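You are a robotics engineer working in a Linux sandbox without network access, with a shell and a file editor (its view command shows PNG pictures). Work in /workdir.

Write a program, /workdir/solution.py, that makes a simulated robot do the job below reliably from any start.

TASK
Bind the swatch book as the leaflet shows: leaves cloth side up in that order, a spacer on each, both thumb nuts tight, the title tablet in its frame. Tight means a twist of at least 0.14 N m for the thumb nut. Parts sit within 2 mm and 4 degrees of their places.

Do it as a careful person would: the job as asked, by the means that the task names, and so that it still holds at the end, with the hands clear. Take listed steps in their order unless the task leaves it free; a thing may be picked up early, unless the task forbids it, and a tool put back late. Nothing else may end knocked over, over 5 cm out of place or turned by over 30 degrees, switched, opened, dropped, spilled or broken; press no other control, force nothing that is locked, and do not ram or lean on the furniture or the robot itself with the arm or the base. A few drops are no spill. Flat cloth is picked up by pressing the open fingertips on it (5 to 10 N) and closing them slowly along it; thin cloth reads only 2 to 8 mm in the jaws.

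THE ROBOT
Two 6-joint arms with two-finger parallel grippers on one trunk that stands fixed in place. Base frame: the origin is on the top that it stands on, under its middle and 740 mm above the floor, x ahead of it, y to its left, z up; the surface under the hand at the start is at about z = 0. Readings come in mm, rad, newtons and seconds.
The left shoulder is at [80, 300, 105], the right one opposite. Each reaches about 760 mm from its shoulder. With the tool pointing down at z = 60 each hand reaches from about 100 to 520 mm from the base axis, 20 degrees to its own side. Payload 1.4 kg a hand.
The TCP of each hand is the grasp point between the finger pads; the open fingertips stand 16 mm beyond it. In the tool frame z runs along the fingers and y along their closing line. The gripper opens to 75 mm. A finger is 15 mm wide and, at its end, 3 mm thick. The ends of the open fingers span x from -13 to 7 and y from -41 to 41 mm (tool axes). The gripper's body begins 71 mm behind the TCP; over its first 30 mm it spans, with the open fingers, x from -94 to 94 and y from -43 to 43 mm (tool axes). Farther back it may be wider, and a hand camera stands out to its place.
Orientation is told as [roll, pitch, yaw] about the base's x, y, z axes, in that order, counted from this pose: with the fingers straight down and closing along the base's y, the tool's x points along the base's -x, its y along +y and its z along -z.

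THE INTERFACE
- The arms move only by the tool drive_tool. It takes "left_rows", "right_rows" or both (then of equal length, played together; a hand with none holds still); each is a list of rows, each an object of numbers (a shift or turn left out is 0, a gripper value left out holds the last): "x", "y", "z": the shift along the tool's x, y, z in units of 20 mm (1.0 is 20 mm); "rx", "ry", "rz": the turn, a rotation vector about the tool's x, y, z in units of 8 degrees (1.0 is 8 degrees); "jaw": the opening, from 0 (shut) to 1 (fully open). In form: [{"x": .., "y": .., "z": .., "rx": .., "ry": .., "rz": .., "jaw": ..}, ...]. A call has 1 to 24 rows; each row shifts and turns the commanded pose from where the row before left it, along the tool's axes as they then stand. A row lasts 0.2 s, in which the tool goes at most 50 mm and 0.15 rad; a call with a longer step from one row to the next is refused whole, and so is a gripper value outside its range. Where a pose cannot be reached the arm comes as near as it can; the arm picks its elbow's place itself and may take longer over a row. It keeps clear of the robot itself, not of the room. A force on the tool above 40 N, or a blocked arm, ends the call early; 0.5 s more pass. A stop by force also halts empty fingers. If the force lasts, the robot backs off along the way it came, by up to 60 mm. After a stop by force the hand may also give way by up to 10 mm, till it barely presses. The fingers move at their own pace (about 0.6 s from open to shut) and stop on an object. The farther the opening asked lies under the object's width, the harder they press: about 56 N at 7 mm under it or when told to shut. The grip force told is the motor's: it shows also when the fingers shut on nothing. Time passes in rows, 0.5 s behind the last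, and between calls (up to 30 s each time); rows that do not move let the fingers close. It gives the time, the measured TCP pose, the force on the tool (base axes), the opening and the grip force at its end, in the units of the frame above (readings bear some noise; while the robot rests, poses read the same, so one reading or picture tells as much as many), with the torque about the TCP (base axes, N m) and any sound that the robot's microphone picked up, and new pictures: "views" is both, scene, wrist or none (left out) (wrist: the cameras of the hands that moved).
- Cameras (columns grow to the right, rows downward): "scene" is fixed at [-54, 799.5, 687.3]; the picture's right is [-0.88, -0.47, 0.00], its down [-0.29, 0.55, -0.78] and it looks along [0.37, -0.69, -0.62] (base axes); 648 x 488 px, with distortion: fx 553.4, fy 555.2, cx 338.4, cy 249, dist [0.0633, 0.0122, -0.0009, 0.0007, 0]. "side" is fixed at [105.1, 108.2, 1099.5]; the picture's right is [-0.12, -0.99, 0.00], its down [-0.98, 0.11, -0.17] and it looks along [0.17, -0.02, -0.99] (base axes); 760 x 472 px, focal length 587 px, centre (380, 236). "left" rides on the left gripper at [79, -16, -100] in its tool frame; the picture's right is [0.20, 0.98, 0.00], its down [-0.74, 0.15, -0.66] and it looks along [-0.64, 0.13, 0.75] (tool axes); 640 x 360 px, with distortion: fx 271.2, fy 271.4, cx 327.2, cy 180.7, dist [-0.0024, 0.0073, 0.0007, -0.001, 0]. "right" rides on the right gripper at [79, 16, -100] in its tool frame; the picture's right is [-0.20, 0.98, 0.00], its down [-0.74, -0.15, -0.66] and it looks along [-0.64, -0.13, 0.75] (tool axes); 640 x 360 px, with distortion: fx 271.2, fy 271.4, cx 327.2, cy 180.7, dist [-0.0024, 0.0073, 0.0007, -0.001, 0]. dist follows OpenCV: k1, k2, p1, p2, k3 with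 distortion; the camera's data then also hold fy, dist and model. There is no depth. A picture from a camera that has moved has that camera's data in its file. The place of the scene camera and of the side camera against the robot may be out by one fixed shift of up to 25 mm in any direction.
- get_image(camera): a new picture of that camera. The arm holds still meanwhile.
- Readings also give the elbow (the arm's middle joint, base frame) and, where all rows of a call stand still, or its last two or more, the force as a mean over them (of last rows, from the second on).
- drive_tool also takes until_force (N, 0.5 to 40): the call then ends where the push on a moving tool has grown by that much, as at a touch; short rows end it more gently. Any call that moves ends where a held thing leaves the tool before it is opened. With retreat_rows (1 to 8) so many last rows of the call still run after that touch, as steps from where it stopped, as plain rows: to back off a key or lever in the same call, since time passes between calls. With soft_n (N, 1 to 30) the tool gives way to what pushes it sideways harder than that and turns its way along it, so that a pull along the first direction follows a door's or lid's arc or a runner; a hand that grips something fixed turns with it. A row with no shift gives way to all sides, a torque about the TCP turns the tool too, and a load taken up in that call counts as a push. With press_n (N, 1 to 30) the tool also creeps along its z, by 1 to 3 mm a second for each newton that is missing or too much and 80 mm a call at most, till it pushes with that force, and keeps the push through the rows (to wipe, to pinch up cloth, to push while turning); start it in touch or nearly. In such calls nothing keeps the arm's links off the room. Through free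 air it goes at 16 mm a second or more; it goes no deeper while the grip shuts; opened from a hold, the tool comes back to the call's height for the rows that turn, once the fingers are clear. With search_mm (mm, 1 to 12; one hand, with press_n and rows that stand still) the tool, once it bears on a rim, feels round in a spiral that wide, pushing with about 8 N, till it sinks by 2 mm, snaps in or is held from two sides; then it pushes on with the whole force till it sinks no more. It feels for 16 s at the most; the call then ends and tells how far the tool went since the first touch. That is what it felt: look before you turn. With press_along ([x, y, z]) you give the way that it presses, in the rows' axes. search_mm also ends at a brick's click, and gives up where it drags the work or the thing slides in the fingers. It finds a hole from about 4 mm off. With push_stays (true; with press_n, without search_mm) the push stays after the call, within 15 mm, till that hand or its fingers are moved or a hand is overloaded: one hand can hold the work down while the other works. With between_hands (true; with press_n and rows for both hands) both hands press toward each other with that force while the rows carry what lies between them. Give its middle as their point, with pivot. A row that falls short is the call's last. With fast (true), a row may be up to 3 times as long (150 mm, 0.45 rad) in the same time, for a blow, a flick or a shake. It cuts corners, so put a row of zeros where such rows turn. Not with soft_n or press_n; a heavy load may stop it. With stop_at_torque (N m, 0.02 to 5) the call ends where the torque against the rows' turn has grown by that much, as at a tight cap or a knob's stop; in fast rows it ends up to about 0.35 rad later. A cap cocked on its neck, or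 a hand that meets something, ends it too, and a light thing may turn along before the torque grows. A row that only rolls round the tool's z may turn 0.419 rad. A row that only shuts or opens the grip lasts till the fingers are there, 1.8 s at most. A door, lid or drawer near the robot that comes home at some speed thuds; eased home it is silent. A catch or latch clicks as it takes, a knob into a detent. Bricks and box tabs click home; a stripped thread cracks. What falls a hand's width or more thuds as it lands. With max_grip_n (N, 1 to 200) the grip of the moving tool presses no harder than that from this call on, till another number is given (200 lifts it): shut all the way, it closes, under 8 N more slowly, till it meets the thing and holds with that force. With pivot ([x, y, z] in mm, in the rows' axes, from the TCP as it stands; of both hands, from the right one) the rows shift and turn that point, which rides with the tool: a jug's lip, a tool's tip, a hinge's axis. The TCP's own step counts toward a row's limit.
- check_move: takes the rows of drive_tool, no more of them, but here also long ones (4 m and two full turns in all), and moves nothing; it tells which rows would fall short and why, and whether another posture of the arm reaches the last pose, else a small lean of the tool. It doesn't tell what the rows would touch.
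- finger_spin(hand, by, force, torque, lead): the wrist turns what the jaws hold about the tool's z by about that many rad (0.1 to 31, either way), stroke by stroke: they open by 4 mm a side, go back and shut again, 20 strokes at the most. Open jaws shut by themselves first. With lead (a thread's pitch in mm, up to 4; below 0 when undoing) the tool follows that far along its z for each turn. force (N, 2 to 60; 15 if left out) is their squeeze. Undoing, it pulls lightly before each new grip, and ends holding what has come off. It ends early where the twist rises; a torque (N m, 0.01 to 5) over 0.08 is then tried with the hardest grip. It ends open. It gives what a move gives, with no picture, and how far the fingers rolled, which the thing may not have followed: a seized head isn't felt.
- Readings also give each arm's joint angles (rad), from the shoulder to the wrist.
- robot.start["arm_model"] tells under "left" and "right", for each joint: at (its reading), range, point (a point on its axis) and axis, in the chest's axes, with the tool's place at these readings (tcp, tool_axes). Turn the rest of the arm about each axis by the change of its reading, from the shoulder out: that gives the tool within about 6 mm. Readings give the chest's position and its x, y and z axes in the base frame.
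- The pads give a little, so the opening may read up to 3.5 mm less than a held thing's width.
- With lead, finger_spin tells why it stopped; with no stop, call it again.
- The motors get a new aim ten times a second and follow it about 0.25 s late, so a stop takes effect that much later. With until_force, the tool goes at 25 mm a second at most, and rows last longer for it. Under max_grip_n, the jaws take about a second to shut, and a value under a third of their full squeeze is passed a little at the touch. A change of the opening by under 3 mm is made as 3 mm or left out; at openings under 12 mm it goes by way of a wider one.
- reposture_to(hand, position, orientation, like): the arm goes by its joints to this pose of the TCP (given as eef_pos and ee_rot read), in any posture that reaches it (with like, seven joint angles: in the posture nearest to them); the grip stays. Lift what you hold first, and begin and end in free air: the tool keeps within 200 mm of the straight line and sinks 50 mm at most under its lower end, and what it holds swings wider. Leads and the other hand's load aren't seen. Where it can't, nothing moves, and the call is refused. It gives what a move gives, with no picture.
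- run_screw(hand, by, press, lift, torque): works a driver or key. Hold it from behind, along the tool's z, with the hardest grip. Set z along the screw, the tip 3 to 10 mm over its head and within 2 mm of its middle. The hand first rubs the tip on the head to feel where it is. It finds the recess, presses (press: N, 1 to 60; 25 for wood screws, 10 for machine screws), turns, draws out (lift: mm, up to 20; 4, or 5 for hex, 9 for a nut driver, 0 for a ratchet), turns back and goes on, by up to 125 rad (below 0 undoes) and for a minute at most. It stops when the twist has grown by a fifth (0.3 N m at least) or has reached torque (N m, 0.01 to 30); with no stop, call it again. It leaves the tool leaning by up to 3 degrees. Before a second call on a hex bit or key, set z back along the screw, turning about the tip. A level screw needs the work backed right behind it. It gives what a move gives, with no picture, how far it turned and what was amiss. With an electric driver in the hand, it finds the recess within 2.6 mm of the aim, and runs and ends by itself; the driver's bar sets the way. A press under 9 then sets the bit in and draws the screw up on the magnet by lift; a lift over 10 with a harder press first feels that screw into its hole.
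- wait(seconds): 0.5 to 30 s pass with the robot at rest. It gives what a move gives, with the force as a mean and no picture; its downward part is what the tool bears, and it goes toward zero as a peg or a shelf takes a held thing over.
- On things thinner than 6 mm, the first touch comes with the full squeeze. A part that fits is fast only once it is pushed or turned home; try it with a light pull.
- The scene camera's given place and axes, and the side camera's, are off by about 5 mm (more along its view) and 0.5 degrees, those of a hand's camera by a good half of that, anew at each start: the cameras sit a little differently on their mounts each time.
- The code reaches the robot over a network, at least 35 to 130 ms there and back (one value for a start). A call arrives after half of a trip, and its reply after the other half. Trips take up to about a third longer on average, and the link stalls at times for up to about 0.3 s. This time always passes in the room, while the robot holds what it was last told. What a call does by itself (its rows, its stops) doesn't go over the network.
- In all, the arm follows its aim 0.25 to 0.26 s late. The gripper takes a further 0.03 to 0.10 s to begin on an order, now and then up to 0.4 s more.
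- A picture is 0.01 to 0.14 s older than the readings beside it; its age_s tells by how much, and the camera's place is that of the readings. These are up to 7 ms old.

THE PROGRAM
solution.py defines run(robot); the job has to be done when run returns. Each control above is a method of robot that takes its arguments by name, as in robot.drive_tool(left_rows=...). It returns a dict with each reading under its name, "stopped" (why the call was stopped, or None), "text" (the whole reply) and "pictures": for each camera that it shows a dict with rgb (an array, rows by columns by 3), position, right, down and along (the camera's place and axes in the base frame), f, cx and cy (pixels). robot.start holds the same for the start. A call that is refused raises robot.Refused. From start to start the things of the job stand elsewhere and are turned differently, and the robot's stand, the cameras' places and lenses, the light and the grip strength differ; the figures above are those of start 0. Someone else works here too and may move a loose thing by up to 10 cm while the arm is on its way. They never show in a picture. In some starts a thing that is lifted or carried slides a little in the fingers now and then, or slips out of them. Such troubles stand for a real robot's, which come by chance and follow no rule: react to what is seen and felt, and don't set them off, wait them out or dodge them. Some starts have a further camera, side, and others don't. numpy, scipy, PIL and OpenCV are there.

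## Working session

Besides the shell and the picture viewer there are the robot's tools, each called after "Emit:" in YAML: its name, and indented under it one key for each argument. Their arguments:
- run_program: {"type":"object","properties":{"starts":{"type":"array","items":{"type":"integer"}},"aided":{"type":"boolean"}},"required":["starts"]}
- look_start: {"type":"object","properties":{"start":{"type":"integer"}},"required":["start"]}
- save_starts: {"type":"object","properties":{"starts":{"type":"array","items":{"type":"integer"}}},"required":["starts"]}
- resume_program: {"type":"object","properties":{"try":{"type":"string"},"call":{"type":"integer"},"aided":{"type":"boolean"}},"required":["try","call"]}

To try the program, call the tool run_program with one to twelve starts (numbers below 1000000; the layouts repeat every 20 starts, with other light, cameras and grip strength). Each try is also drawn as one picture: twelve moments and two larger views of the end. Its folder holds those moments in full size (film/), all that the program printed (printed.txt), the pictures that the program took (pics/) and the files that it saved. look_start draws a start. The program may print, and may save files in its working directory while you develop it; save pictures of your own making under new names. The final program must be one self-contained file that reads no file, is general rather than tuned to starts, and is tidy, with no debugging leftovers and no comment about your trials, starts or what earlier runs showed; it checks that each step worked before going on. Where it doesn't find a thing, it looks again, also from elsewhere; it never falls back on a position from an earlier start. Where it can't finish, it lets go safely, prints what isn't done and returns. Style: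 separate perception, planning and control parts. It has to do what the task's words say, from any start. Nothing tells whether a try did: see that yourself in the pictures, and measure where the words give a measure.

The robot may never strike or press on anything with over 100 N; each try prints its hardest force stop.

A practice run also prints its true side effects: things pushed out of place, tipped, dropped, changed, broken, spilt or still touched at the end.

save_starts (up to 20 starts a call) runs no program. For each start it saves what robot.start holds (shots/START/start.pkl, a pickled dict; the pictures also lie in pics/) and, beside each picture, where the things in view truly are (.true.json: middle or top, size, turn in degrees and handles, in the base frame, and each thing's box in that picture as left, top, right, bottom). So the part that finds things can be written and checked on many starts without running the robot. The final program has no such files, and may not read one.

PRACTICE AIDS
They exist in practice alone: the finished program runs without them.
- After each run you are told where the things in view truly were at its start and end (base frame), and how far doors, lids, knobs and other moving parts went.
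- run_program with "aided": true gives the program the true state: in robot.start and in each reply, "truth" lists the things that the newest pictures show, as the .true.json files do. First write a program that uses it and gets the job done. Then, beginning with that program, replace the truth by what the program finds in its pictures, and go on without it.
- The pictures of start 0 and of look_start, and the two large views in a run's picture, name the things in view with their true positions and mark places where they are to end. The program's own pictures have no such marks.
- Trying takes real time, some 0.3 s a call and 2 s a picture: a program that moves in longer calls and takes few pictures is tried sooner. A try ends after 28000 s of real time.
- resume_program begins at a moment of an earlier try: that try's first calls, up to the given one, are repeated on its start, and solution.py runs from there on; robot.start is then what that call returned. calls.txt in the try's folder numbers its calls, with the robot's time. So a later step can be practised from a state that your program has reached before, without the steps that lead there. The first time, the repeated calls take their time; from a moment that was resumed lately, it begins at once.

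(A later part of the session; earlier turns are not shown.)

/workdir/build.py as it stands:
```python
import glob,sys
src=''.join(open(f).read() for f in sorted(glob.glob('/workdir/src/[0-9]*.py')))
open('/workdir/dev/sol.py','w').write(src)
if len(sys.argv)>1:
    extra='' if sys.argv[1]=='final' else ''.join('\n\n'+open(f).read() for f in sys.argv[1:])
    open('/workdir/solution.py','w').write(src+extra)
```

```bash
cd /workdir && grep -h -B3 -A22 "== nudge" runs/046_start304/log.txt | cut -c1-170 | head -60; grep -h "SEATED" runs/046_*/log.txt | cut -c1-120
```

```text
  look 903 r [348. -22. 102.] innov [ 0.2  0.4  0.  -0.2  0.8  0. ] n703 0.69 t1.2 F [-3.4, -1.1, -0.8]
      measure tablet 0.60 [330.6  -5.9  43.4  -1.6   0.4 -89.5] d [-1.  -1.4  2.   0.3  1.6 -0.6] 
      SEATED 903 False [-0.98 -1.41  1.96  0.35  1.64 -0.64] []
903 == nudge (1.5707963267948966, 64.0)
  look 909 r [331.  -6.  91.] innov [-0.2 -1.2 -0.  -0.1 -0.1 -0. ] n1041 0.79 t2.0 F [2.4, 2.3, 0.7]
  look 913 r [332.  -4.  74.] innov [-0.9 -0.2  0.2  0.1 -0.   0. ] n1157 0.80 t1.0 F [-1.9, -2.2, -0.6]
      home_in 919 tries 6 [-0.1  -0.32  0.2  -0.18 -0.12  0.01]
      jaws 920 59.9 0.0
922 == nudge (0, 22.0)
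  look 926 r [331.  -5.  93.] innov [-0.3 -0.7 -0.5 -0.2 -0.3 -0.1] n610 0.67 t1.2 F [-2.0, -2.5, -0.6]
  look 928 r [331.  -5.  73.] innov [-0.6 -0.7 -0.4 -0.1  0.1  0. ] n618 0.72 t1.2 F [0.1, 0.3, 0.3]
      home_in 932 tries 4 [-0.08  0.    0.33  0.06  0.02 -0.1 ]
      jaws 933 21.5 8.3
  look 938 r [345.   4.  97.] innov [-1.2 -0.8 -0.8 -0.2  0.1  0.1] n502 0.76 t1.0 F [1.3, 1.4, 0.3]
  look 940 r [347. -11.  98.] innov [-0.5 -0.3 -1.2 -0.1  1.1  0.3] n750 0.70 t1.2 F [1.9, 2.0, 0.8]
  look 942 r [348. -24. 103.] innov [ 0.1  0.8  0.1 -0.2  0.6  0. ] n691 0.68 t1.4 F [-4.9, -4.4, -2.6]
      measure tablet 0.55 [331.   -5.5  42.6  -0.5   1.1 -88.6] d [-0.6 -1.   1.2  1.   0.5  0.3] 
      SEATED 942 True [-0.61 -0.99  1.17  0.98  0.5   0.25] []
The book is bound.
END 943 t 1361.3 cpu 159
      SEATED 878 True [ 0.05  0.16 -0.62 -1.04 -2.14 -0.68] []
      SEATED 932 True [ 0.47 -0.07  0.54 -0.64 -1.18 -0.38] []
      SEATED 827 True [ 0.18 -0.44  0.03 -0.51 -0.6  -0.43] []
      SEATED 903 False [-0.9  -0.97  1.61 -0.25  1.41 -0.16] []
      SEATED 951 True [ 0.46  0.47  0.14 -0.21 -0.61 -0.14] []
      SEATED 903 False [-0.98 -1.41  1.96  0.35  1.64 -0.64] []
      SEATED 942 True [-0.61 -0.99  1.17  0.98  0.5   0.25] []
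      SEATED 914 True [ 1.12 -0.52 -0.68 -0.81 -1.11 -0.25] []
      SEATED 942 True [ 0.4  -0.36 -0.38 -0.49 -0.57 -0.32] []
      SEATED 847 True [-0.26 -0.1  -0.12 -0.43 -0.78 -0.34] []
      SEATED 867 False [ 1.54  0.    0.02 -1.02 -2.26 -0.16] []
      SEATED 908 True [ 1.09  0.95  0.15 -1.01 -3.8  -0.3 ] []
      SEATED 920 True [-0.5  -0.22  0.93 -0.36  0.13 -0.1 ] []
      SEATED 902 True [-0.08 -0.42  0.34 -1.21  0.08 -0.88] []
      SEATED 969 True [ 0.04 -0.19  0.65 -0.47  0.59 -0.1 ] []
```

```bash
cd /workdir && python build.py final && wc -l solution.py && awk 'length>120{print FILENAME": "FNR}' solution.py; python - <<'E'
import ast,re,collections
s=open('/workdir/solution.py').read();t=ast.parse(s)
words=collections.Counter(re.findall(r'[A-Za-z_]\w*',s))
names=set()
for n in ast.walk(t):
    if isinstance(n,(ast.FunctionDef,ast.ClassDef)): names.add(n.name)
    elif isinstance(n,ast.Name) and isinstance(n.ctx,ast.Store): names.add(n.id)
    elif isinstance(n,ast.Attribute) and isinstance(n.ctx,ast.Store): names.add(n.attr)
    elif isinstance(n,ast.alias): names.add(n.asname or n.name)
print('used once:',[n for n in names if words[n]<2])
for f in ast.walk(t):
    if isinstance(f,ast.FunctionDef):
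        loads={n.id for n in ast.walk(f) if isinstance(n,ast.Name) and isinstance(n.ctx,ast.Load)}
        st={n.id for n in ast.walk(f) if isinstance(n,ast.Name) and isinstance(n.ctx,ast.Store)}|{a.arg for a in f.args.args}
        u=st-loads-{'_','self'}
        if u: print(f.name,u)
E
grep -n -i "truth\|open(\|pickle\|debug\|trial run\|start [0-9]\|TODO\|print(" solution.py
```

```text
2127 solution.py
used once: ['run']
edges {'eye'}
1901:                    print(f"A thumb nut is tight at {twist:.2f} N m.")
2010:            print("The book is bound.")
2013:            print(f"Not done: {failure}. Still to be fitted: {', '.join(loose) or 'nothing'}.")
2017:        print(f"The leaflet's order is {', '.join(order)}.")
2115:                print(f"Trying again: {failure}.")
2123:                print(f"The {arm.side} hand did not come clear: {failure}.")
```

Emit:
run_program:
  starts: [312,313,314,315,316,317,318,319,423,430,441,447]
  aided: false

```text
start 312: the program ran to its end; ended at 1354 s after 972 calls; force stops 0; side effects: none; picture: runs/047_start312/film.png
truly, at the start (base frame, mm): red swatch leaf middle [410.0, -265.0, 17.0], turned 0.0 degrees; card spacer middle [255.0, 420.0, 16.0], turned -90.0 degrees; yellow swatch leaf middle [410.0, 255.0, 17.0], turned 0.0 degrees; card spacer middle [255.0, 310.0, 16.0], turned -90.0 degrees; green swatch leaf middle [410.0, -355.0, 17.0], turned 0.0 degrees; card spacer middle [255.0, 200.0, 16.0], turned -90.0 degrees; blue swatch leaf middle [410.0, 435.0, 17.0], turned 0.0 degrees; card spacer middle [255.0, -230.0, 16.0], turned -90.0 degrees; purple swatch leaf middle [410.0, 345.0, 17.0], turned 0.0 degrees; card spacer middle [255.0, -340.0, 16.0], turned -90.0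 degrees; front cover middle [412.0, -175.0, 18.0], turned 0.0 degrees; title tablet middle [455.0, 120.0, 17.0], turned -90.0 degrees; thumb nut middle [193.0, 126.0, 11.0], turned -93.0 degrees; thumb nut middle [435.0, -17.0, 13.0], turned -152.0 degrees; binding board middle [370.0, 40.0, 7.0], turned -90.0 degrees; back cover middle [330.0, 38.0, 28.0], turned -90.0 degrees
truly, at the end (base frame, mm): red swatch leaf middle [331.0, 40.0, 13.0], turned -90.0 degrees; card spacer middle [332.0, 97.0, 25.0], turned -90.0 degrees; yellow swatch leaf middle [331.0, 40.0, 18.0], turned -90.0 degrees; card spacer middle [331.0, 97.0, 14.0], turned -90.0 degrees; green swatch leaf middle [331.0, 40.0, 24.0], turned -90.0 degrees; card spacer middle [331.0, 97.0, 19.0], turned -91.0 degrees; blue swatch leaf middle [331.0, 40.0, 29.0], turned -90.0 degrees; card spacer middle [331.0, 97.0, 30.0], turned -90.0 degrees; purple swatch leaf middle [332.0, 41.0, 35.0], turned -90.0 degrees; card spacer middle [331.0, 98.0, 36.0], turned -90.0 degrees; front cover middle [332.0, 39.0, 41.0], turned -90.0 degrees; title tablet middle [332.0, -3.0, 44.0], turned -90.0 degrees; thumb nut middle [331.0, 122.0, 49.0], turned 2.0 degrees; thumb nut middle [331.0, 74.0, 49.0], turned 70.0 degrees; back cover middle [331.0, 38.0, 28.0], turned -90.0 degrees; binding board middle [371.0, 40.0, 7.0], turned -90.0 degrees
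The leaflet's order is red, yellow, green, blue, purple.
Trying again: the green leaf slipped out of the fingers.
A thumb nut is tight at 0.20 N m.
A thumb nut is tight at 0.20 N m.
The book is bound.

start 313: the program ran to its end; ended at 1288 s after 889 calls; force stops 0; side effects: none; picture: runs/047_start313/film.png
truly, at the start (base frame, mm): red swatch leaf middle [410.0, -265.0, 17.0], turned 0.0 degrees; card spacer middle [255.0, 420.0, 16.0], turned -90.0 degrees; yellow swatch leaf middle [410.0, 255.0, 17.0], turned 0.0 degrees; card spacer middle [255.0, 310.0, 16.0], turned -90.0 degrees; green swatch leaf middle [410.0, -355.0, 17.0], turned 0.0 degrees; card spacer middle [255.0, 200.0, 16.0], turned -90.0 degrees; blue swatch leaf middle [410.0, 435.0, 17.0], turned 0.0 degrees; card spacer middle [255.0, -230.0, 16.0], turned -90.0 degrees; purple swatch leaf middle [410.0, 345.0, 17.0], turned 0.0 degrees; card spacer middle [255.0, -340.0, 16.0], turned -90.0 degrees; front cover middle [412.0, -175.0, 18.0], turned 0.0 degrees; title tablet middle [455.0, 120.0, 17.0], turned -90.0 degrees; thumb nut middle [325.0, -86.0, 13.0], turned 170.0 degrees; thumb nut middle [398.0, 198.0, 13.0], turned -171.0 degrees; binding board middle [370.0, 40.0, 7.0], turned -90.0 degrees; back cover middle [330.0, 38.0, 28.0], turned -90.0 degrees
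truly, at the end (base frame, mm): red swatch leaf middle [331.0, 42.0, 13.0], turned -90.0 degrees; card spacer middle [331.0, 99.0, 25.0], turned -90.0 degrees; yellow swatch leaf middle [331.0, 41.0, 18.0], turned -90.0 degrees; card spacer middle [331.0, 98.0, 14.0], turned -90.0 degrees; green swatch leaf middle [331.0, 42.0, 24.0], turned -90.0 degrees; card spacer middle [331.0, 99.0, 19.0], turned -90.0 degrees; blue swatch leaf middle [331.0, 42.0, 29.0], turned -91.0 degrees; card spacer middle [331.0, 99.0, 30.0], turned -91.0 degrees; purple swatch leaf middle [330.0, 42.0, 35.0], turned -91.0 degrees; card spacer middle [331.0, 99.0, 36.0], turned -90.0 degrees; front cover middle [331.0, 40.0, 41.0], turned -90.0 degrees; title tablet middle [330.0, -2.0, 44.0], turned -90.0 degrees; thumb nut middle [331.0, 74.0, 49.0], turned -7.0 degrees; thumb nut middle [331.0, 122.0, 49.0], turned 134.0 degrees; back cover middle [331.0, 39.0, 28.0], turned -90.0 degrees; binding board middle [371.0, 41.0, 7.0], turned -90.0 degrees
The leaflet's order is red, yellow, green, blue, purple.
A thumb nut is tight at 0.20 N m.
A thumb nut is tight at 0.19 N m.
The book is bound.

start 314: the program ran to its end; ended at 1288 s after 892 calls; force stops 0; side effects: none; picture: runs/047_start314/film.png
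truly, at the start (base frame, mm): red swatch leaf middle [410.0, -315.0, 17.0], turned 0.0 degrees; card spacer middle [255.0, 370.0, 16.0], turned -90.0 degrees; yellow swatch leaf middle [410.0, 205.0, 17.0], turned 0.0 degrees; card spacer middle [255.0, 260.0, 16.0], turned -90.0 degrees; green swatch leaf middle [410.0, -405.0, 17.0], turned 0.0 degrees; card spacer middle [255.0, 150.0, 16.0], turned -90.0 degrees; blue swatch leaf middle [410.0, 385.0, 17.0], turned 0.0 degrees; card spacer middle [255.0, -280.0, 16.0], turned -90.0 degrees; purple swatch leaf middle [410.0, 295.0, 17.0], turned 0.0 degrees; card spacer middle [255.0, -390.0, 16.0], turned -90.0 degrees; front cover middle [412.0, -225.0, 18.0], turned 0.0 degrees; title tablet middle [455.0, 70.0, 17.0], turned -90.0 degrees; thumb nut middle [317.0, 135.0, 13.0], turned 92.0 degrees; thumb nut middle [505.0, 96.0, 13.0], turned 127.0 degrees; binding board middle [370.0, -10.0, 7.0], turned -90.0 degrees; back cover middle [330.0, -12.0, 28.0], turned -90.0 degrees
truly, at the end (base frame, mm): red swatch leaf middle [331.0, -10.0, 13.0], turned -90.0 degrees; card spacer middle [331.0, 48.0, 19.0], turned -90.0 degrees; yellow swatch leaf middle [330.0, -10.0, 18.0], turned -90.0 degrees; card spacer middle [331.0, 47.0, 14.0], turned -90.0 degrees; green swatch leaf middle [331.0, -10.0, 24.0], turned -90.0 degrees; card spacer middle [331.0, 47.0, 25.0], turned -90.0 degrees; blue swatch leaf middle [330.0, -9.0, 29.0], turned -91.0 degrees; card spacer middle [331.0, 48.0, 30.0], turned -91.0 degrees; purple swatch leaf middle [330.0, -9.0, 35.0], turned -91.0 degrees; card spacer middle [331.0, 48.0, 36.0], turned -91.0 degrees; front cover middle [330.0, -11.0, 41.0], turned -90.0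 degrees; title tablet middle [330.0, -54.0, 44.0], turned -90.0 degrees; thumb nut middle [331.0, 72.0, 49.0], turned -4.0 degrees; thumb nut middle [330.0, 24.0, 49.0], turned -31.0 degrees; back cover middle [330.0, -12.0, 28.0], turned -90.0 degrees; binding board middle [370.0, -10.0, 7.0], turned -90.0 degrees
The leaflet's order is red, yellow, green, blue, purple.
Trying again: the green leaf slipped out of the fingers.
A thumb nut is tight at 0.19 N m.
A thumb nut is tight at 0.21 N m.
Trying again: the right arm did not get to [330. -41. 100.].
The book is bound.

start 315: the program ran to its end; ended at 1354 s after 923 calls; force stops 0; side effects: none; picture: runs/047_start315/film.png
truly, at the start (base frame, mm): red swatch leaf middle [410.0, -215.0, 17.0], turned 0.0 degrees; card spacer middle [255.0, 470.0, 16.0], turned -90.0 degrees; yellow swatch leaf middle [410.0, 305.0, 17.0], turned 0.0 degrees; card spacer middle [255.0, 360.0, 16.0], turned -90.0 degrees; green swatch leaf middle [410.0, -305.0, 17.0], turned 0.0 degrees; card spacer middle [255.0, 250.0, 16.0], turned -90.0 degrees; blue swatch leaf middle [410.0, 485.0, 17.0], turned 0.0 degrees; card spacer middle [255.0, -180.0, 16.0], turned -90.0 degrees; purple swatch leaf middle [410.0, 395.0, 17.0], turned 0.0 degrees; card spacer middle [255.0, -290.0, 16.0], turned -90.0 degrees; front cover middle [412.0, -125.0, 18.0], turned 0.0 degrees; title tablet middle [455.0, 170.0, 17.0], turned -90.0 degrees; thumb nut middle [385.0, 17.0, 13.0], turned -175.0 degrees; thumb nut middle [395.0, 171.0, 13.0], turned 119.0 degrees; binding board middle [370.0, 90.0, 7.0], turned -90.0 degrees; back cover middle [330.0, 88.0, 28.0], turned -90.0 degrees
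truly, at the end (base frame, mm): red swatch leaf middle [331.0, 91.0, 13.0], turned -90.0 degrees; card spacer middle [331.0, 148.0, 25.0], turned -90.0 degrees; yellow swatch leaf middle [330.0, 91.0, 18.0], turned -90.0 degrees; green swatch leaf middle [331.0, 91.0, 24.0], turned -90.0 degrees; card spacer middle [330.0, 148.0, 14.0], turned -90.0 degrees; blue swatch leaf middle [330.0, 90.0, 29.0], turned -91.0 degrees; card spacer middle [330.0, 148.0, 30.0], turned -90.0 degrees; purple swatch leaf middle [331.0, 91.0, 35.0], turned -90.0 degrees; card spacer middle [331.0, 147.0, 36.0], turned -90.0 degrees; front cover middle [331.0, 88.0, 41.0], turned -90.0 degrees; title tablet middle [331.0, 46.0, 44.0], turned -90.0 degrees; thumb nut middle [331.0, 123.0, 49.0], turned 27.0 degrees; thumb nut middle [331.0, 171.0, 49.0], turned 56.0 degrees; back cover middle [331.0, 88.0, 28.0], turned -90.0 degrees; binding board middle [370.0, 90.0, 7.0], turned -90.0 degrees
The leaflet's order is red, yellow, green, blue, purple.
Trying again: the blue leaf slipped out of the fingers.
Trying again: the blue leaf slipped out of the fingers.
A thumb nut is tight at 0.22 N m.
Trying again: the nut is not where it was.
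A thumb nut is tight at 0.20 N m.
The book is bound.

start 316: the program ran to its end; ended at 470 s after 192 calls; force stops 0; side effects: none; picture: runs/047_start316/film.png
truly, at the start (base frame, mm): red swatch leaf middle [410.0, -265.0, 17.0], turned 0.0 degrees; card spacer middle [255.0, 420.0, 16.0], turned -90.0 degrees; yellow swatch leaf middle [410.0, 255.0, 17.0], turned 0.0 degrees; card spacer middle [255.0, 310.0, 16.0], turned -90.0 degrees; green swatch leaf middle [410.0, -355.0, 17.0], turned 0.0 degrees; card spacer middle [255.0, 200.0, 16.0], turned -90.0 degrees; blue swatch leaf middle [410.0, 435.0, 17.0], turned 0.0 degrees; card spacer middle [255.0, -230.0, 16.0], turned -90.0 degrees; purple swatch leaf middle [410.0, 345.0, 17.0], turned 0.0 degrees; card spacer middle [255.0, -340.0, 16.0], turned -90.0 degrees; front cover middle [412.0, -175.0, 18.0], turned 0.0 degrees; title tablet middle [455.0, 120.0, 17.0], turned -90.0 degrees; thumb nut middle [499.0, -69.0, 13.0], turned -24.0 degrees; thumb nut middle [392.0, 25.0, 13.0], turned -28.0 degrees; binding board middle [370.0, 40.0, 7.0], turned -90.0 degrees; back cover middle [330.0, 38.0, 28.0], turned -90.0 degrees
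truly, at the end (base frame, mm): red swatch leaf middle [418.0, -23.0, 20.0], turned -80.0 degrees; card spacer middle [255.0, 420.0, 16.0], turned -90.0 degrees; yellow swatch leaf middle [410.0, 255.0, 17.0], turned 0.0 degrees; card spacer middle [255.0, 310.0, 16.0], turned -90.0 degrees; green swatch leaf middle [410.0, -355.0, 17.0], turned 0.0 degrees; card spacer middle [255.0, 200.0, 16.0], turned -90.0 degrees; blue swatch leaf middle [410.0, 435.0, 17.0], turned 0.0 degrees; card spacer middle [255.0, -230.0, 16.0], turned -90.0 degrees; purple swatch leaf middle [410.0, 345.0, 17.0], turned 0.0 degrees; card spacer middle [255.0, -340.0, 16.0], turned -90.0 degrees; front cover middle [412.0, -175.0, 18.0], turned 0.0 degrees; title tablet middle [455.0, 120.0, 17.0], turned -90.0 degrees; thumb nut middle [499.0, -69.0, 13.0], turned -24.0 degrees; thumb nut middle [405.0, -48.0, 13.0], turned -38.0 degrees; back cover middle [330.0, 38.0, 28.0], turned -90.0 degrees; binding board middle [370.0, 40.0, 7.0], turned -90.0 degrees
The leaflet's order is red, yellow, green, blue, purple.
Trying again: the red leaf is not where it was.
Trying again: the red leaf offers no grip within reach.
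Trying again: the red leaf offers no grip within reach.
Trying again: the red leaf offers no grip within reach.
Trying again: the red leaf offers no grip within reach.
Trying again: the red leaf offers no grip within reach.
Trying again: the red leaf offers no grip within reach.
Trying again: the red leaf offers no grip within reach.
Trying again: the red leaf offers no grip within reach.
Trying again: the red leaf offers no grip within reach.
Trying again: the red leaf offers no grip within reach.
Trying again: the red leaf offers no grip within reach.
Trying again: the red leaf offers no grip within reach.
Trying again: the red leaf offers no grip within reach.
Not done: the red leaf could not be fitted. Still to be fitted: red leaf, yellow leaf, green leaf, blue leaf, purple leaf, front cover, spacer, spacer, spacer, spacer, spacer, tablet, nut, nut.

start 317: the program ran to its end; ended at 1266 s after 894 calls; force stops 0; side effects: none; picture: runs/047_start317/film.png
truly, at the start (base frame, mm): red swatch leaf middle [410.0, -265.0, 17.0], turned 0.0 degrees; card spacer middle [255.0, 420.0, 16.0], turned -90.0 degrees; yellow swatch leaf middle [410.0, 255.0, 17.0], turned 0.0 degrees; card spacer middle [255.0, 310.0, 16.0], turned -90.0 degrees; green swatch leaf middle [410.0, -355.0, 17.0], turned 0.0 degrees; card spacer middle [255.0, 200.0, 16.0], turned -90.0 degrees; blue swatch leaf middle [410.0, 435.0, 17.0], turned 0.0 degrees; card spacer middle [255.0, -230.0, 16.0], turned -90.0 degrees; purple swatch leaf middle [410.0, 345.0, 17.0], turned 0.0 degrees; card spacer middle [255.0, -340.0, 16.0], turned -90.0 degrees; front cover middle [412.0, -175.0, 18.0], turned 0.0 degrees; title tablet middle [455.0, 120.0, 17.0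], turned -90.0 degrees; thumb nut middle [272.0, 125.0, 13.0], turned -130.0 degrees; thumb nut middle [226.0, -124.0, 13.0], turned -109.0 degrees; binding board middle [370.0, 40.0, 7.0], turned -90.0 degrees; back cover middle [330.0, 38.0, 28.0], turned -90.0 degrees
truly, at the end (base frame, mm): red swatch leaf middle [331.0, 41.0, 13.0], turned -90.0 degrees; card spacer middle [330.0, 99.0, 25.0], turned -90.0 degrees; yellow swatch leaf middle [331.0, 42.0, 18.0], turned -90.0 degrees; card spacer middle [330.0, 98.0, 14.0], turned -90.0 degrees; green swatch leaf middle [331.0, 42.0, 24.0], turned -90.0 degrees; card spacer middle [331.0, 99.0, 19.0], turned -91.0 degrees; blue swatch leaf middle [330.0, 41.0, 29.0], turned -90.0 degrees; card spacer middle [331.0, 98.0, 30.0], turned -90.0 degrees; purple swatch leaf middle [331.0, 42.0, 35.0], turned -90.0 degrees; card spacer middle [331.0, 98.0, 36.0], turned -90.0 degrees; front cover middle [330.0, 39.0, 41.0], turned -91.0 degrees; title tablet middle [330.0, -3.0, 44.0], turned -90.0 degrees; thumb nut middle [331.0, 122.0, 49.0], turned -95.0 degrees; thumb nut middle [331.0, 74.0, 49.0], turned 148.0 degrees; back cover middle [330.0, 39.0, 28.0], turned -90.0 degrees; binding board middle [370.0, 41.0, 7.0], turned -90.0 degrees
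The leaflet's order is red, yellow, green, blue, purple.
Trying again: the yellow leaf is not where it was.
A thumb nut is tight at 0.20 N m.
A thumb nut is tight at 0.19 N m.
The book is bound.

start 318: the program ran to its end; ended at 1308 s after 909 calls; force stops 0; side effects: none; picture: runs/047_start318/film.png
truly, at the start (base frame, mm): red swatch leaf middle [410.0, -265.0, 17.0], turned 0.0 degrees; card spacer middle [255.0, 420.0, 16.0], turned -90.0 degrees; yellow swatch leaf middle [410.0, 255.0, 17.0], turned 0.0 degrees; card spacer middle [255.0, 310.0, 16.0], turned -90.0 degrees; green swatch leaf middle [410.0, -355.0, 17.0], turned 0.0 degrees; card spacer middle [255.0, 200.0, 16.0], turned -90.0 degrees; blue swatch leaf middle [410.0, 435.0, 17.0], turned 0.0 degrees; card spacer middle [255.0, -230.0, 16.0], turned -90.0 degrees; purple swatch leaf middle [410.0, 345.0, 17.0], turned 0.0 degrees; card spacer middle [255.0, -340.0, 16.0], turned -90.0 degrees; front cover middle [412.0, -175.0, 18.0], turned 0.0 degrees; title tablet middle [455.0, 120.0, 17.0], turned -90.0 degrees; thumb nut middle [453.0, -114.0, 13.0], turned -173.0 degrees; thumb nut middle [480.0, -38.0, 13.0], turned 86.0 degrees; binding board middle [370.0, 40.0, 7.0], turned -90.0 degrees; back cover middle [330.0, 38.0, 28.0], turned -90.0 degrees
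truly, at the end (base frame, mm): red swatch leaf middle [331.0, 40.0, 13.0], turned -90.0 degrees; card spacer middle [331.0, 97.0, 25.0], turned -90.0 degrees; yellow swatch leaf middle [332.0, 40.0, 18.0], turned -89.0 degrees; card spacer middle [331.0, 97.0, 14.0], turned -90.0 degrees; green swatch leaf middle [332.0, 40.0, 24.0], turned -90.0 degrees; card spacer middle [331.0, 97.0, 19.0], turned -90.0 degrees; blue swatch leaf middle [332.0, 40.0, 29.0], turned -90.0 degrees; card spacer middle [331.0, 97.0, 30.0], turned -90.0 degrees; purple swatch leaf middle [330.0, 40.0, 35.0], turned -91.0 degrees; card spacer middle [331.0, 97.0, 36.0], turned -90.0 degrees; front cover middle [331.0, 38.0, 41.0], turned -90.0 degrees; title tablet middle [331.0, -4.0, 44.0], turned -90.0 degrees; thumb nut middle [331.0, 73.0, 49.0], turned -24.0 degrees; thumb nut middle [331.0, 121.0, 49.0], turned -66.0 degrees; back cover middle [331.0, 38.0, 28.0], turned -90.0 degrees; binding board middle [370.0, 40.0, 7.0], turned -90.0 degrees
The leaflet's order is red, yellow, green, blue, purple.
A thumb nut is tight at 0.20 N m.
A thumb nut is tight at 0.19 N m.
The book is bound.

start 319: the program ran to its end; ended at 1448 s after 964 calls; force stops 0; side effects: none; picture: runs/047_start319/film.png
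truly, at the start (base frame, mm): red swatch leaf middle [410.0, -315.0, 17.0], turned 0.0 degrees; card spacer middle [255.0, 370.0, 16.0], turned -90.0 degrees; yellow swatch leaf middle [410.0, 205.0, 17.0], turned 0.0 degrees; card spacer middle [255.0, 260.0, 16.0], turned -90.0 degrees; green swatch leaf middle [410.0, -405.0, 17.0], turned 0.0 degrees; card spacer middle [255.0, 150.0, 16.0], turned -90.0 degrees; blue swatch leaf middle [410.0, 385.0, 17.0], turned 0.0 degrees; card spacer middle [255.0, -280.0, 16.0], turned -90.0 degrees; purple swatch leaf middle [410.0, 295.0, 17.0], turned 0.0 degrees; card spacer middle [255.0, -390.0, 16.0], turned -90.0 degrees; front cover middle [412.0, -225.0, 18.0], turned 0.0 degrees; title tablet middle [455.0, 70.0, 17.0], turned -90.0 degrees; thumb nut middle [483.0, -85.0, 13.0], turned 91.0 degrees; thumb nut middle [388.0, 2.0, 13.0], turned -51.0 degrees; binding board middle [370.0, -10.0, 7.0], turned -90.0 degrees; back cover middle [330.0, -12.0, 28.0], turned -90.0 degrees
truly, at the end (base frame, mm): red swatch leaf middle [331.0, -10.0, 13.0], turned -90.0 degrees; card spacer middle [331.0, 47.0, 19.0], turned -90.0 degrees; yellow swatch leaf middle [330.0, -10.0, 18.0], turned -91.0 degrees; card spacer middle [331.0, 47.0, 14.0], turned -90.0 degrees; green swatch leaf middle [331.0, -10.0, 24.0], turned -90.0 degrees; card spacer middle [331.0, 47.0, 25.0], turned -90.0 degrees; blue swatch leaf middle [331.0, -10.0, 29.0], turned -90.0 degrees; card spacer middle [331.0, 47.0, 30.0], turned -90.0 degrees; purple swatch leaf middle [331.0, -10.0, 35.0], turned -90.0 degrees; card spacer middle [331.0, 47.0, 36.0], turned -90.0 degrees; front cover middle [331.0, -12.0, 41.0], turned -90.0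 degrees; title tablet middle [331.0, -53.0, 44.0], turned -90.0 degrees; thumb nut middle [331.0, 24.0, 49.0], turned -80.0 degrees; thumb nut middle [331.0, 72.0, 49.0], turned -151.0 degrees; back cover middle [330.0, -11.0, 28.0], turned -90.0 degrees; binding board middle [370.0, -10.0, 7.0], turned -90.0 degrees
The leaflet's order is red, yellow, green, blue, purple.
A thumb nut is tight at 0.20 N m.
Trying again: the nut is not where it was.
A thumb nut is tight at 0.23 N m.
The book is bound.

start 423: the program ran to its end; ended at 1322 s after 905 calls; force stops 0; side effects: none; picture: runs/047_start423/film.png
truly, at the start (base frame, mm): red swatch leaf middle [410.0, -265.0, 17.0], turned 0.0 degrees; card spacer middle [255.0, 420.0, 16.0], turned -90.0 degrees; yellow swatch leaf middle [410.0, 255.0, 17.0], turned 0.0 degrees; card spacer middle [255.0, 310.0, 16.0], turned -90.0 degrees; green swatch leaf middle [410.0, -355.0, 17.0], turned 0.0 degrees; card spacer middle [255.0, 200.0, 16.0], turned -90.0 degrees; blue swatch leaf middle [410.0, 435.0, 17.0], turned 0.0 degrees; card spacer middle [255.0, -230.0, 16.0], turned -90.0 degrees; purple swatch leaf middle [410.0, 345.0, 17.0], turned 0.0 degrees; card spacer middle [255.0, -340.0, 16.0], turned -90.0 degrees; front cover middle [412.0, -175.0, 18.0], turned 0.0 degrees; title tablet middle [455.0, 120.0, 17.0], turned -90.0 degrees; thumb nut middle [467.0, 192.0, 13.0], turned -56.0 degrees; thumb nut middle [562.0, -287.0, 7.0], turned -133.0 degrees; binding board middle [370.0, 40.0, 7.0], turned -90.0 degrees; back cover middle [330.0, 38.0, 28.0], turned -90.0 degrees
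truly, at the end (base frame, mm): red swatch leaf middle [330.0, 40.0, 13.0], turned -90.0 degrees; card spacer middle [331.0, 97.0, 25.0], turned -90.0 degrees; yellow swatch leaf middle [330.0, 41.0, 18.0], turned -90.0 degrees; card spacer middle [331.0, 97.0, 14.0], turned -90.0 degrees; green swatch leaf middle [331.0, 40.0, 24.0], turned -90.0 degrees; card spacer middle [331.0, 98.0, 19.0], turned -90.0 degrees; blue swatch leaf middle [330.0, 40.0, 29.0], turned -90.0 degrees; card spacer middle [330.0, 97.0, 30.0], turned -90.0 degrees; purple swatch leaf middle [330.0, 40.0, 35.0], turned -90.0 degrees; card spacer middle [330.0, 97.0, 36.0], turned -90.0 degrees; front cover middle [330.0, 38.0, 41.0], turned -90.0 degrees; title tablet middle [330.0, -4.0, 44.0], turned -90.0 degrees; thumb nut middle [331.0, 121.0, 49.0], turned -164.0 degrees; thumb nut middle [330.0, 73.0, 49.0], turned -109.0 degrees; back cover middle [330.0, 38.0, 28.0], turned -90.0 degrees; binding board middle [370.0, 41.0, 7.0], turned -90.0 degrees
The leaflet's order is red, yellow, green, blue, purple.
A thumb nut is tight at 0.19 N m.
A thumb nut is tight at 0.21 N m.
The book is bound.

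start 430: the program ran to its end; ended at 1290 s after 890 calls; force stops 0; side effects: none; picture: runs/047_start430/film.png
truly, at the start (base frame, mm): red swatch leaf middle [410.0, -265.0, 17.0], turned 0.0 degrees; card spacer middle [255.0, 420.0, 16.0], turned -90.0 degrees; yellow swatch leaf middle [410.0, 255.0, 17.0], turned 0.0 degrees; card spacer middle [255.0, 310.0, 16.0], turned -90.0 degrees; green swatch leaf middle [410.0, -355.0, 17.0], turned 0.0 degrees; card spacer middle [255.0, 200.0, 16.0], turned -90.0 degrees; blue swatch leaf middle [410.0, 435.0, 17.0], turned 0.0 degrees; card spacer middle [255.0, -230.0, 16.0], turned -90.0 degrees; purple swatch leaf middle [410.0, 345.0, 17.0], turned 0.0 degrees; card spacer middle [255.0, -340.0, 16.0], turned -90.0 degrees; front cover middle [412.0, -175.0, 18.0], turned 0.0 degrees; title tablet middle [455.0, 120.0, 17.0], turned -90.0 degrees; thumb nut middle [197.0, -131.0, 8.0], turned 89.0 degrees; thumb nut middle [360.0, 198.0, 13.0], turned -102.0 degrees; binding board middle [370.0, 40.0, 7.0], turned -90.0 degrees; back cover middle [330.0, 38.0, 28.0], turned -90.0 degrees
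truly, at the end (base frame, mm): red swatch leaf middle [331.0, 40.0, 13.0], turned -90.0 degrees; card spacer middle [330.0, 97.0, 25.0], turned -90.0 degrees; yellow swatch leaf middle [331.0, 40.0, 18.0], turned -89.0 degrees; card spacer middle [330.0, 97.0, 14.0], turned -90.0 degrees; green swatch leaf middle [330.0, 40.0, 24.0], turned -90.0 degrees; card spacer middle [330.0, 97.0, 19.0], turned -90.0 degrees; blue swatch leaf middle [330.0, 40.0, 29.0], turned -90.0 degrees; card spacer middle [330.0, 97.0, 30.0], turned -90.0 degrees; purple swatch leaf middle [330.0, 40.0, 35.0], turned -91.0 degrees; card spacer middle [330.0, 97.0, 36.0], turned -91.0 degrees; front cover middle [330.0, 38.0, 41.0], turned -90.0 degrees; title tablet middle [330.0, -4.0, 44.0], turned -91.0 degrees; thumb nut middle [330.0, 73.0, 49.0], turned -72.0 degrees; thumb nut middle [331.0, 121.0, 49.0], turned -167.0 degrees; back cover middle [330.0, 38.0, 28.0], turned -90.0 degrees; binding board middle [370.0, 40.0, 7.0], turned -90.0 degrees
The leaflet's order is red, yellow, green, blue, purple.
A thumb nut is tight at 0.20 N m.
A thumb nut is tight at 0.20 N m.
The book is bound.

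start 441: the program ran to its end; ended at 1406 s after 954 calls; force stops 0; side effects: none; picture: runs/047_start441/film.png
truly, at the start (base frame, mm): red swatch leaf middle [410.0, -315.0, 17.0], turned 0.0 degrees; card spacer middle [255.0, 370.0, 16.0], turned -90.0 degrees; yellow swatch leaf middle [410.0, 205.0, 17.0], turned 0.0 degrees; card spacer middle [255.0, 260.0, 16.0], turned -90.0 degrees; green swatch leaf middle [410.0, -405.0, 17.0], turned 0.0 degrees; card spacer middle [255.0, 150.0, 16.0], turned -90.0 degrees; blue swatch leaf middle [410.0, 385.0, 17.0], turned 0.0 degrees; card spacer middle [255.0, -280.0, 16.0], turned -90.0 degrees; purple swatch leaf middle [410.0, 295.0, 17.0], turned 0.0 degrees; card spacer middle [255.0, -390.0, 16.0], turned -90.0 degrees; front cover middle [412.0, -225.0, 18.0], turned 0.0 degrees; title tablet middle [455.0, 70.0, 17.0], turned -90.0 degrees; thumb nut middle [405.0, 113.0, 13.0], turned 116.0 degrees; thumb nut middle [220.0, -100.0, 13.0], turned -71.0 degrees; binding board middle [370.0, -10.0, 7.0], turned -90.0 degrees; back cover middle [330.0, -12.0, 28.0], turned -90.0 degrees
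truly, at the end (base frame, mm): red swatch leaf middle [330.0, -9.0, 13.0], turned -90.0 degrees; yellow swatch leaf middle [330.0, -9.0, 18.0], turned -91.0 degrees; card spacer middle [331.0, 48.0, 14.0], turned -90.0 degrees; green swatch leaf middle [330.0, -9.0, 24.0], turned -91.0 degrees; card spacer middle [331.0, 48.0, 25.0], turned -90.0 degrees; blue swatch leaf middle [330.0, -9.0, 29.0], turned -90.0 degrees; card spacer middle [331.0, 48.0, 30.0], turned -90.0 degrees; purple swatch leaf middle [330.0, -9.0, 35.0], turned -90.0 degrees; card spacer middle [331.0, 48.0, 36.0], turned -90.0 degrees; front cover middle [330.0, -11.0, 41.0], turned -90.0 degrees; title tablet middle [329.0, -52.0, 44.0], turned -90.0 degrees; thumb nut middle [331.0, 72.0, 49.0], turned 42.0 degrees; thumb nut middle [330.0, 24.0, 49.0], turned -147.0 degrees; back cover middle [330.0, -11.0, 28.0], turned -90.0 degrees; binding board middle [370.0, -9.0, 7.0], turned -90.0 degrees
The leaflet's order is red, yellow, green, blue, purple.
Trying again: the green leaf was not between the jaws.
A thumb nut is tight at 0.20 N m.
A thumb nut is tight at 0.20 N m.
The book is bound.

start 447: the program ran to its end; ended at 1286 s after 895 calls; force stops 0; side effects: none; picture: runs/047_start447/film.png
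truly, at the start (base frame, mm): red swatch leaf middle [410.0, -265.0, 17.0], turned 0.0 degrees; card spacer middle [255.0, 420.0, 16.0], turned -90.0 degrees; yellow swatch leaf middle [410.0, 255.0, 17.0], turned 0.0 degrees; card spacer middle [255.0, 310.0, 16.0], turned -90.0 degrees; green swatch leaf middle [410.0, -355.0, 17.0], turned 0.0 degrees; card spacer middle [255.0, 200.0, 16.0], turned -90.0 degrees; blue swatch leaf middle [410.0, 435.0, 17.0], turned 0.0 degrees; card spacer middle [255.0, -230.0, 16.0], turned -90.0 degrees; purple swatch leaf middle [410.0, 345.0, 17.0], turned 0.0 degrees; card spacer middle [255.0, -340.0, 16.0], turned -90.0 degrees; front cover middle [412.0, -175.0, 18.0], turned 0.0 degrees; title tablet middle [455.0, 120.0, 17.0], turned -90.0 degrees; thumb nut middle [432.0, -48.0, 13.0], turned -41.0 degrees; thumb nut middle [227.0, 63.0, 13.0], turned -133.0 degrees; binding board middle [370.0, 40.0, 7.0], turned -90.0 degrees; back cover middle [330.0, 38.0, 28.0], turned -90.0 degrees
truly, at the end (base frame, mm): red swatch leaf middle [331.0, 41.0, 13.0], turned -90.0 degrees; card spacer middle [330.0, 97.0, 25.0], turned -90.0 degrees; yellow swatch leaf middle [331.0, 40.0, 18.0], turned -90.0 degrees; card spacer middle [331.0, 97.0, 14.0], turned -90.0 degrees; green swatch leaf middle [331.0, 40.0, 24.0], turned -90.0 degrees; card spacer middle [330.0, 97.0, 19.0], turned -90.0 degrees; blue swatch leaf middle [330.0, 40.0, 29.0], turned -91.0 degrees; card spacer middle [331.0, 97.0, 30.0], turned -91.0 degrees; purple swatch leaf middle [330.0, 40.0, 35.0], turned -90.0 degrees; card spacer middle [330.0, 97.0, 36.0], turned -90.0 degrees; front cover middle [330.0, 38.0, 41.0], turned -90.0 degrees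; title tablet middle [329.0, -4.0, 44.0], turned -90.0 degrees; thumb nut middle [331.0, 73.0, 49.0], turned 151.0 degrees; thumb nut middle [331.0, 121.0, 49.0], turned 158.0 degrees; back cover middle [330.0, 38.0, 28.0], turned -90.0 degrees; binding board middle [370.0, 40.0, 7.0], turned -90.0 degrees
The leaflet's order is red, yellow, green, blue, purple.
A thumb nut is tight at 0.20 N m.
A thumb nut is tight at 0.24 N m.
The book is bound.
```

```bash
cd /workdir && cp solution.py dev/solution_047.py && cat src/5_planner.py
```

```text
# ======================================================================================================
# Planning: views, grips, and free spots where a part is put down to be gripped anew
# ======================================================================================================

TRAVEL_HEIGHT = 70.0  # fingertips and load pass over the posts at this height
JAW_ROOM = 13.0  # how much wider than a part the jaws open
UPRIGHT = 15 * DEG

# Views over the left half of the table, mirrored for the right arm: x, y, z, yaw and lean in degrees
FIRST_VIEWS = ((290, 130, 200, -10, 14), (200, 150, 160, -10, 2), (200, 400, 160, 5, 3), (400, 250, 170, -10, 9))
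FURTHER_VIEWS = ((330, 330, 160, -90, 0), (200, 220, 160, -100, 0), (380, 120, 200, -17, 25), (420, 420, 190, 10, 20),
                 (330, 400, 160, 80, 0), (200, 450, 160, 100, 0))


def tool_at_tips(point, yaw, lean):
    """The tool's pose with the lowest bit of the fingertips at a point."""
    tool = tool_pose((0, 0, 0), yaw, lean)
    lowest = min(carry(tool, (x, 0, FINGERTIP))[2] for x in (6.9, FINGER_SECTIONS[0][1]))
    corner = carry(tool, (np.clip(15 * lean, -4, 5), 0, FINGERTIP))
    return shifted(tool, np.subtract(point, (*corner[:2], lowest)))


@functools.lru_cache(maxsize=None)
def hand_hull(opening):
    return Body("hand", hand_shape(opening) + [box((-94, 100), 43, (-125, -71), "finger")], np.eye(4))


def gap(body, others):
    """A lower bound of a body's distance from others, up to 30 mm."""
    points, least = body.points(), 30.0
    low, high = points.min(axis=0) - least, points.max(axis=0) + least
    for other in others:
        theirs = other.points()
        if np.all(theirs.max(axis=0) > low) and np.all(theirs.min(axis=0) < high):
            least = min(least, other.distance(points).min(), body.distance(theirs).min())
    return least


def lies_at(part, goal):
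    """Whether a flat part lies in its place, with no corner raised."""
    place = inverse(goal) @ part.pose
    rise = (carry(place, part.skeleton) - part.skeleton)[:, 2].max()
    return length(place[:2, 3]) < 1.5 and abs(heading(place)) < 3 * DEG and abs(rise) < 2


class ClearanceMap:
    """The horizontal distance from all that stands higher than a level."""

    CELL = 2.0
    CORNER = np.array([-100.0, -800.0])

    def __init__(self, bodies, level):
        free = np.ones((800, 450), np.uint8)
        for body in bodies:
            for solid in body.shape:
                corners = carry(body.pose, solid.corners)
                if corners[:, 2].max() > level:
                    cells = ((corners[:, :2] - self.CORNER) / self.CELL).round().astype(np.int32)
                    cv2.fillConvexPoly(free, cv2.convexHull(cells), 0)
        self.distance = cv2.distanceTransform(free, cv2.DIST_L2, 5) * self.CELL

    def at(self, points):
        cells = ((points[..., :2] - self.CORNER) / self.CELL).round().astype(int)
        cells = np.clip(cells, 0, np.array(self.distance.shape[::-1]) - 1)
        return self.distance[cells[..., 1], cells[..., 0]]


class Planner:
    """The first arm mounts the parts; the other brings what it can't reach.

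    A grip is a part's pose in the tool's frame.
    """

    def __init__(self, scene, arms):
        self.scene, self.arms = scene, arms

    def can_view(self, arm, tool):
        return arm.reaches(tool) and gap(hand_hull(FULL_OPENING).at(tool), self.scene.fixtures) > 20

    def table_views(self, arm, views):
        side, tools = np.sign(arm.foot[1]), []
        for x, y, z, yaw, lean in views:
            options = [tool_pose((x, side * y, z - drop), side * yaw * DEG, lean * DEG) for drop in (0, 20, 40, 60)]
            tools += [tool for tool in options if self.can_view(arm, tool)][:1]
        return tools

    def views_of(self, point, height, arms=None, slant=0.38):
        """Up to three views of a point from different sides, each as an arm and its pose. The line of sight slants
        against the fingers; the more it does, the nearer it passes between them."""
        views = []
        for arm in arms or sorted(self.arms, key=lambda other: length(point - other.foot)):
            for aside in (0, 55, -55, 90, -90, 28, -28):
                for lean in (0, 15, 30):
                    tool = tool_pose(UP * height, arm.bearing(point) + aside * DEG, lean * DEG)
                    eye, sight = (tool @ arm.mount)[:3, 3], tool[:3, :3] @ (-np.sin(slant), 0, np.cos(slant))
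                    tool = shifted(tool, point - eye - sight * (point[2] - eye[2]) / sight[2])
                    if len(views) < 3 and self.can_view(arm, tool):
                        views.append((arm, tool))
                        break
        return sorted(views, key=lambda view: (view[0].side, -view[1][1, 3]))

    def close_views(self, name, point):
        """Views of a part of a name at a point. A nut's stance shows best from aslant."""
        return self.views_of(point, 90, slant=0.55) if name == "nut" else self.views_of(point, 120)

    def leaflet_views(self):
        """Views of the place behind the board's middle."""
        middle = carry(self.scene.board.pose, (np.mean(BOARD_X), np.mean(BOARD_Y), 0))
        views = []
        for ahead, aside, lean in ((60, 30, 56), (30, 120, 58), (0, 60, 52)):
            for arm in self.arms:
                side = np.sign(arm.foot[1])
                tool = tool_pose(middle + (ahead, side * aside, 230), -side * aside / 350, lean * DEG)
                views += [(arm, tool)] * self.can_view(arm, tool)
        return views

    def obstacles(self, part):
        return [body for body in self.scene.bodies + self.scene.fixtures if body is not part]

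    def grips(self, part, place, last):
        """Ways to take a part that lies at a place, the best first; last ones are fit for mounting it."""
        if part.kind == "nut":
            stations, heights = [0], [4.5]
            yaws, leans = range(0, 360, 30), [0] if last else [0, 20, 32]
        elif part.kind == "tablet":
            stations, heights = [0, -10], [1.0, 3.0]
            yaws, leans = ([0], [0, 15, 25, 32]) if last else ([0, 180], [0, 15, 25, 32, -15, -30])
        else:
            heights = [-3.0, 0.0] if place[2, 3] > self.scene.floor(carry(place, part.middle)) + 5 else [0.0, 1.5]
            if part.kind == "spacer":
                stations, yaws = ([0], [0]) if last else ([0, 22, -22], [0, 180])
            else:
                stations, yaws = ([5, -12, 22], [0]) if last else ([60, 30, 90, 5, 120], [0, 180])
            leans = [0, 12, 22] if last else [0, 20, -20, 30, -30]
        return [inverse(tool_at_tips((station, 0, height), yaw * DEG, lean * DEG))
                for height in heights for lean in leans for station in stations for yaw in yaws]

    def can_hold(self, arm, part, place, grip, clearance=2.5, height=TRAVEL_HEIGHT):
        """Whether the arm gets from a height down to this grip on a part at a place, its hand touching nothing."""
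        tool = place @ inverse(grip)
        over = shifted(tool, UP * max(height + 3 - place[2, 3], 25))
        if not (arm.reaches(tool) and arm.reaches(over, 0.02)):
            return False
        hand = hand_hull(part.width + JAW_ROOM).at(shifted(tool, UP * (clearance + 1.2)))
        return gap(hand, self.obstacles(part)) > clearance

    def takes(self, part):
        """The arms and grips that can take a part up. Failing easy ones, the jaws may come down off centre, close to
        other things, or at the end of the arm's reach."""
        centred = self.grips(part, part.pose, last=False)
        for asides, clearance, height in (((0,), 2.5, TRAVEL_HEIGHT), ((0, 4, -4), 0.7, 35)):
            grips = [shifted(grip, (0, aside, 0)) for aside in asides for grip in centred]
            takes = [(arm, grip) for grip in grips for arm in self.arms
                     if self.can_hold(arm, part, part.pose, grip, clearance, height)]
            if takes:
                break
        return takes

    def spots(self, part, room, stance=np.eye(4)):
        """Places on the board with room around the part, those between the arms first."""
        book, feet = self.scene.board.pose, np.array([arm.foot for arm in self.arms])
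        step = 18.0 if part.kind == "nut" else 6.0
        grid = carry(book, list(itertools.product(np.arange(BOARD_X[0] + 20, BOARD_X[1] - 20, max(step, 12.0)),
                                                  np.arange(BOARD_Y[0] + 20, BOARD_Y[1] - 20, step), [BOARD_TOP])))
        reach = length(grid[:, None] - feet)
        grid = grid[np.argsort(reach.max(axis=1))][:np.sum(reach[:, 0] < 520)]
        free = ClearanceMap(self.obstacles(part), BOARD_TOP + 1)
        points = carry(stance, part.skeleton)
        stance = shifted(stance, -np.r_[carry(stance, part.middle)[:2], points[:, 2].min()])
        turns = [flat(yaw=heading(book) + yaw * DEG) @ stance
                 for yaw in sorted(range(-180, 180, 30 if part.kind == "nut" else 10), key=abs)]
        for position in grid[free.at(grid) > part.width / 2 + room]:
            for turned in turns:
                place = shifted(turned, position)
                if all(free.at(carry(place, part.skeleton * (1, share, 1))).min() > room for share in (1, 0.6, 0.2)):
                    yield place

    def release_place(self, part, spot, grip):
        """Where a part is let go over a spot, so that the fingertips stay above what it will lie on."""
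        tips = carry(spot @ inverse(grip), [(x, 0, FINGERTIP) for x in (6.9, FINGER_SECTIONS[0][1])])
        return shifted(spot, UP * max(0.0, carry(spot, part.skeleton)[:, 2].min() - tips[:, 2].min()))

    def can_leave(self, arm, part, spot, grip):
        return self.can_hold(arm, part, self.release_place(part, spot, grip), grip, 3)

    def refuge(self, arm):
        """A spot where an arm can leave its load: lying level if it can be, or else as the upright hand holds it."""
        part = arm.load
        level = pose(part.pose[:3, :3]) if part.kind == "nut" else np.eye(4)
        for room, stance in ((10, level), (10, pose(FINGERS_DOWN @ arm.grip[:3, :3])), (4, level)):
            for spot in itertools.islice(self.spots(part, room, stance), 2000):
                if self.can_leave(arm, part, spot, arm.grip):
                    return spot
        raise Trouble(f"there is no free spot for the {part.name}")

    def tips_on_board(self, part, place, grip):
        tips = [(0, side * (part.width + JAW_ROOM) / 2, FINGERTIP) for side in (1, -1)]
        return self.scene.over_board(carry(place @ inverse(grip), tips), inset=3).all()

    def next_carry(self, part, goal):
        """The arm and grip for the next carry, and where to put the part down: None if it can go to its goal."""
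        if part.kind == "nut" and tilt(part.pose) > UPRIGHT:
            return self.next_turn(part)
        mounter = self.arms[0]

        def fit_for_goal(place):
            return [grip for grip in self.grips(part, place, last=True) if self.goal_for(part, goal, grip) is not None]

        for grip in fit_for_goal(part.pose):
            if self.can_hold(mounter, part, part.pose, grip):
                return mounter, grip, None
        takes = self.takes(part)
        last_grips = fit_for_goal(flat(*self.scene.board.position[:2], BOARD_TOP))

        def suits_mounter(spot):
            return any(self.tips_on_board(part, spot, grip) and self.can_hold(mounter, part, spot, grip, 5)
                       for grip in last_grips)

        for room in (14, 7) if takes else ():
            spots = itertools.islice(filter(suits_mounter, self.spots(part, room)), 60)
            options = [(rank + 2000 * (1 + grip[2, 2]), arm, grip, spot)  # a leaning grip tilts the load on its way
                       for rank, spot in enumerate(spots) for arm, grip in takes]
            for _, arm, grip, spot in sorted(options, key=lambda option: option[0]):
                if self.can_leave(arm, part, spot, grip):
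                    return arm, grip, spot
        for arm, grip in takes:  # at least nearer, to be turned or handed over from there
            for spot in itertools.islice(self.spots(part, 10), 300):
                if length(spot[:3, 3] - part.position) > 30 and self.can_leave(arm, part, spot, grip):
                    return arm, grip, spot
        raise Lost(part, "offers no grip within reach")

    def next_turn(self, nut):
        """A carry that leaves a toppled nut as upright as can be: the hand takes it leaning one way and lets it go
        leaning the other."""
        head, axis = carry(nut.pose, UP * NUT_HEAD), nut.pose[:3, 2]
        tips = head - UP * min(7.5, head[2] - nut.points()[:, 2].min() - 1)
        yaws = np.arange(0, 360, 30) * DEG if axis[2] < -0.9 else np.arctan2(axis[1], axis[0]) + np.array([0, np.pi])
        leans, options = np.array([0, 15, -15, 26, -26, 33, -33, 38, -38]) * DEG, []
        for yaw, lean in itertools.product(yaws, leans):
            grip = inverse(tool_at_tips(tips, yaw, lean)) @ nut.pose
            for arm in self.arms:
                if self.can_hold(arm, nut, nut.pose, grip):
                    stances = [(tool_pose((0, 0, 0), 0, last) @ grip, last) for last in leans]
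                    options += [(max(tilt(stance), UPRIGHT) + 0.1 * (abs(lean) + abs(last)), arm, grip, stance)
                                for stance, last in stances]
        for _, arm, grip, stance in sorted(options, key=lambda option: option[0])[:40]:
            for spot in itertools.islice(self.spots(nut, 25, stance), 480):
                if self.scene.over_board(spot[:3, 3], inset=35) and self.can_leave(arm, nut, spot, grip):
                    return arm, grip, spot
        raise Lost(nut, "has toppled and offers no grip within reach")

    def goal_for(self, part, goal, grip, margin=0.06):
        """The goal, for a nut turned to suit the wrist, if the mounting arm reaches it with this grip; or None."""
        arm = self.arms[0]
        if part.kind == "nut":
            goal = flat(*goal[:3, 3], arm.bearing(goal[:3, 3]) - tool_yaw(inverse(grip)))
        place = self.release_place(part, goal, grip)
        tool = place @ inverse(grip)
        over = shifted(tool, UP * (TRAVEL_HEIGHT + 3 - place[2, 3]))
        return goal if arm.reaches(tool, margin) and arm.reaches(over, margin - 0.04) else None

    def grips_along(self, arm, cover):
        """Free places for a nut along the cover's middle line, each with the tool's pose that would take it."""
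        nuts = [part for part in self.scene.parts if part.kind == "nut" and part.fitted]
        for station in range(-30, 150, 14):
            place = cover.pose @ flat(station, 0, cover.thickness)
            tool = place @ tool_at_tips(UP * 4.5, 0, 0)
            if arm.reaches(tool) and all(length(place[:3, 3] - nut.position) > 20 for nut in nuts):
                yield place, tool

    def straddle(self, place, yaw):
        """An arm and its pose with the fingertips just over the tablet at a place, turned by a yaw against it."""
        for lean in (0, 12, 24):
            for arm in sorted(self.arms, key=lambda other: length(place[:3, 3] - other.foot)):
                for half in (0, np.pi):
                    tool = place @ tool_at_tips(UP * (TABLET[2] + 1.5), yaw + half, lean * DEG)
                    if arm.reaches(tool, 0.15) and arm.reaches(shifted(tool, UP * 30)):
                        return arm, tool
        raise Trouble("the frame is out of reach")
```

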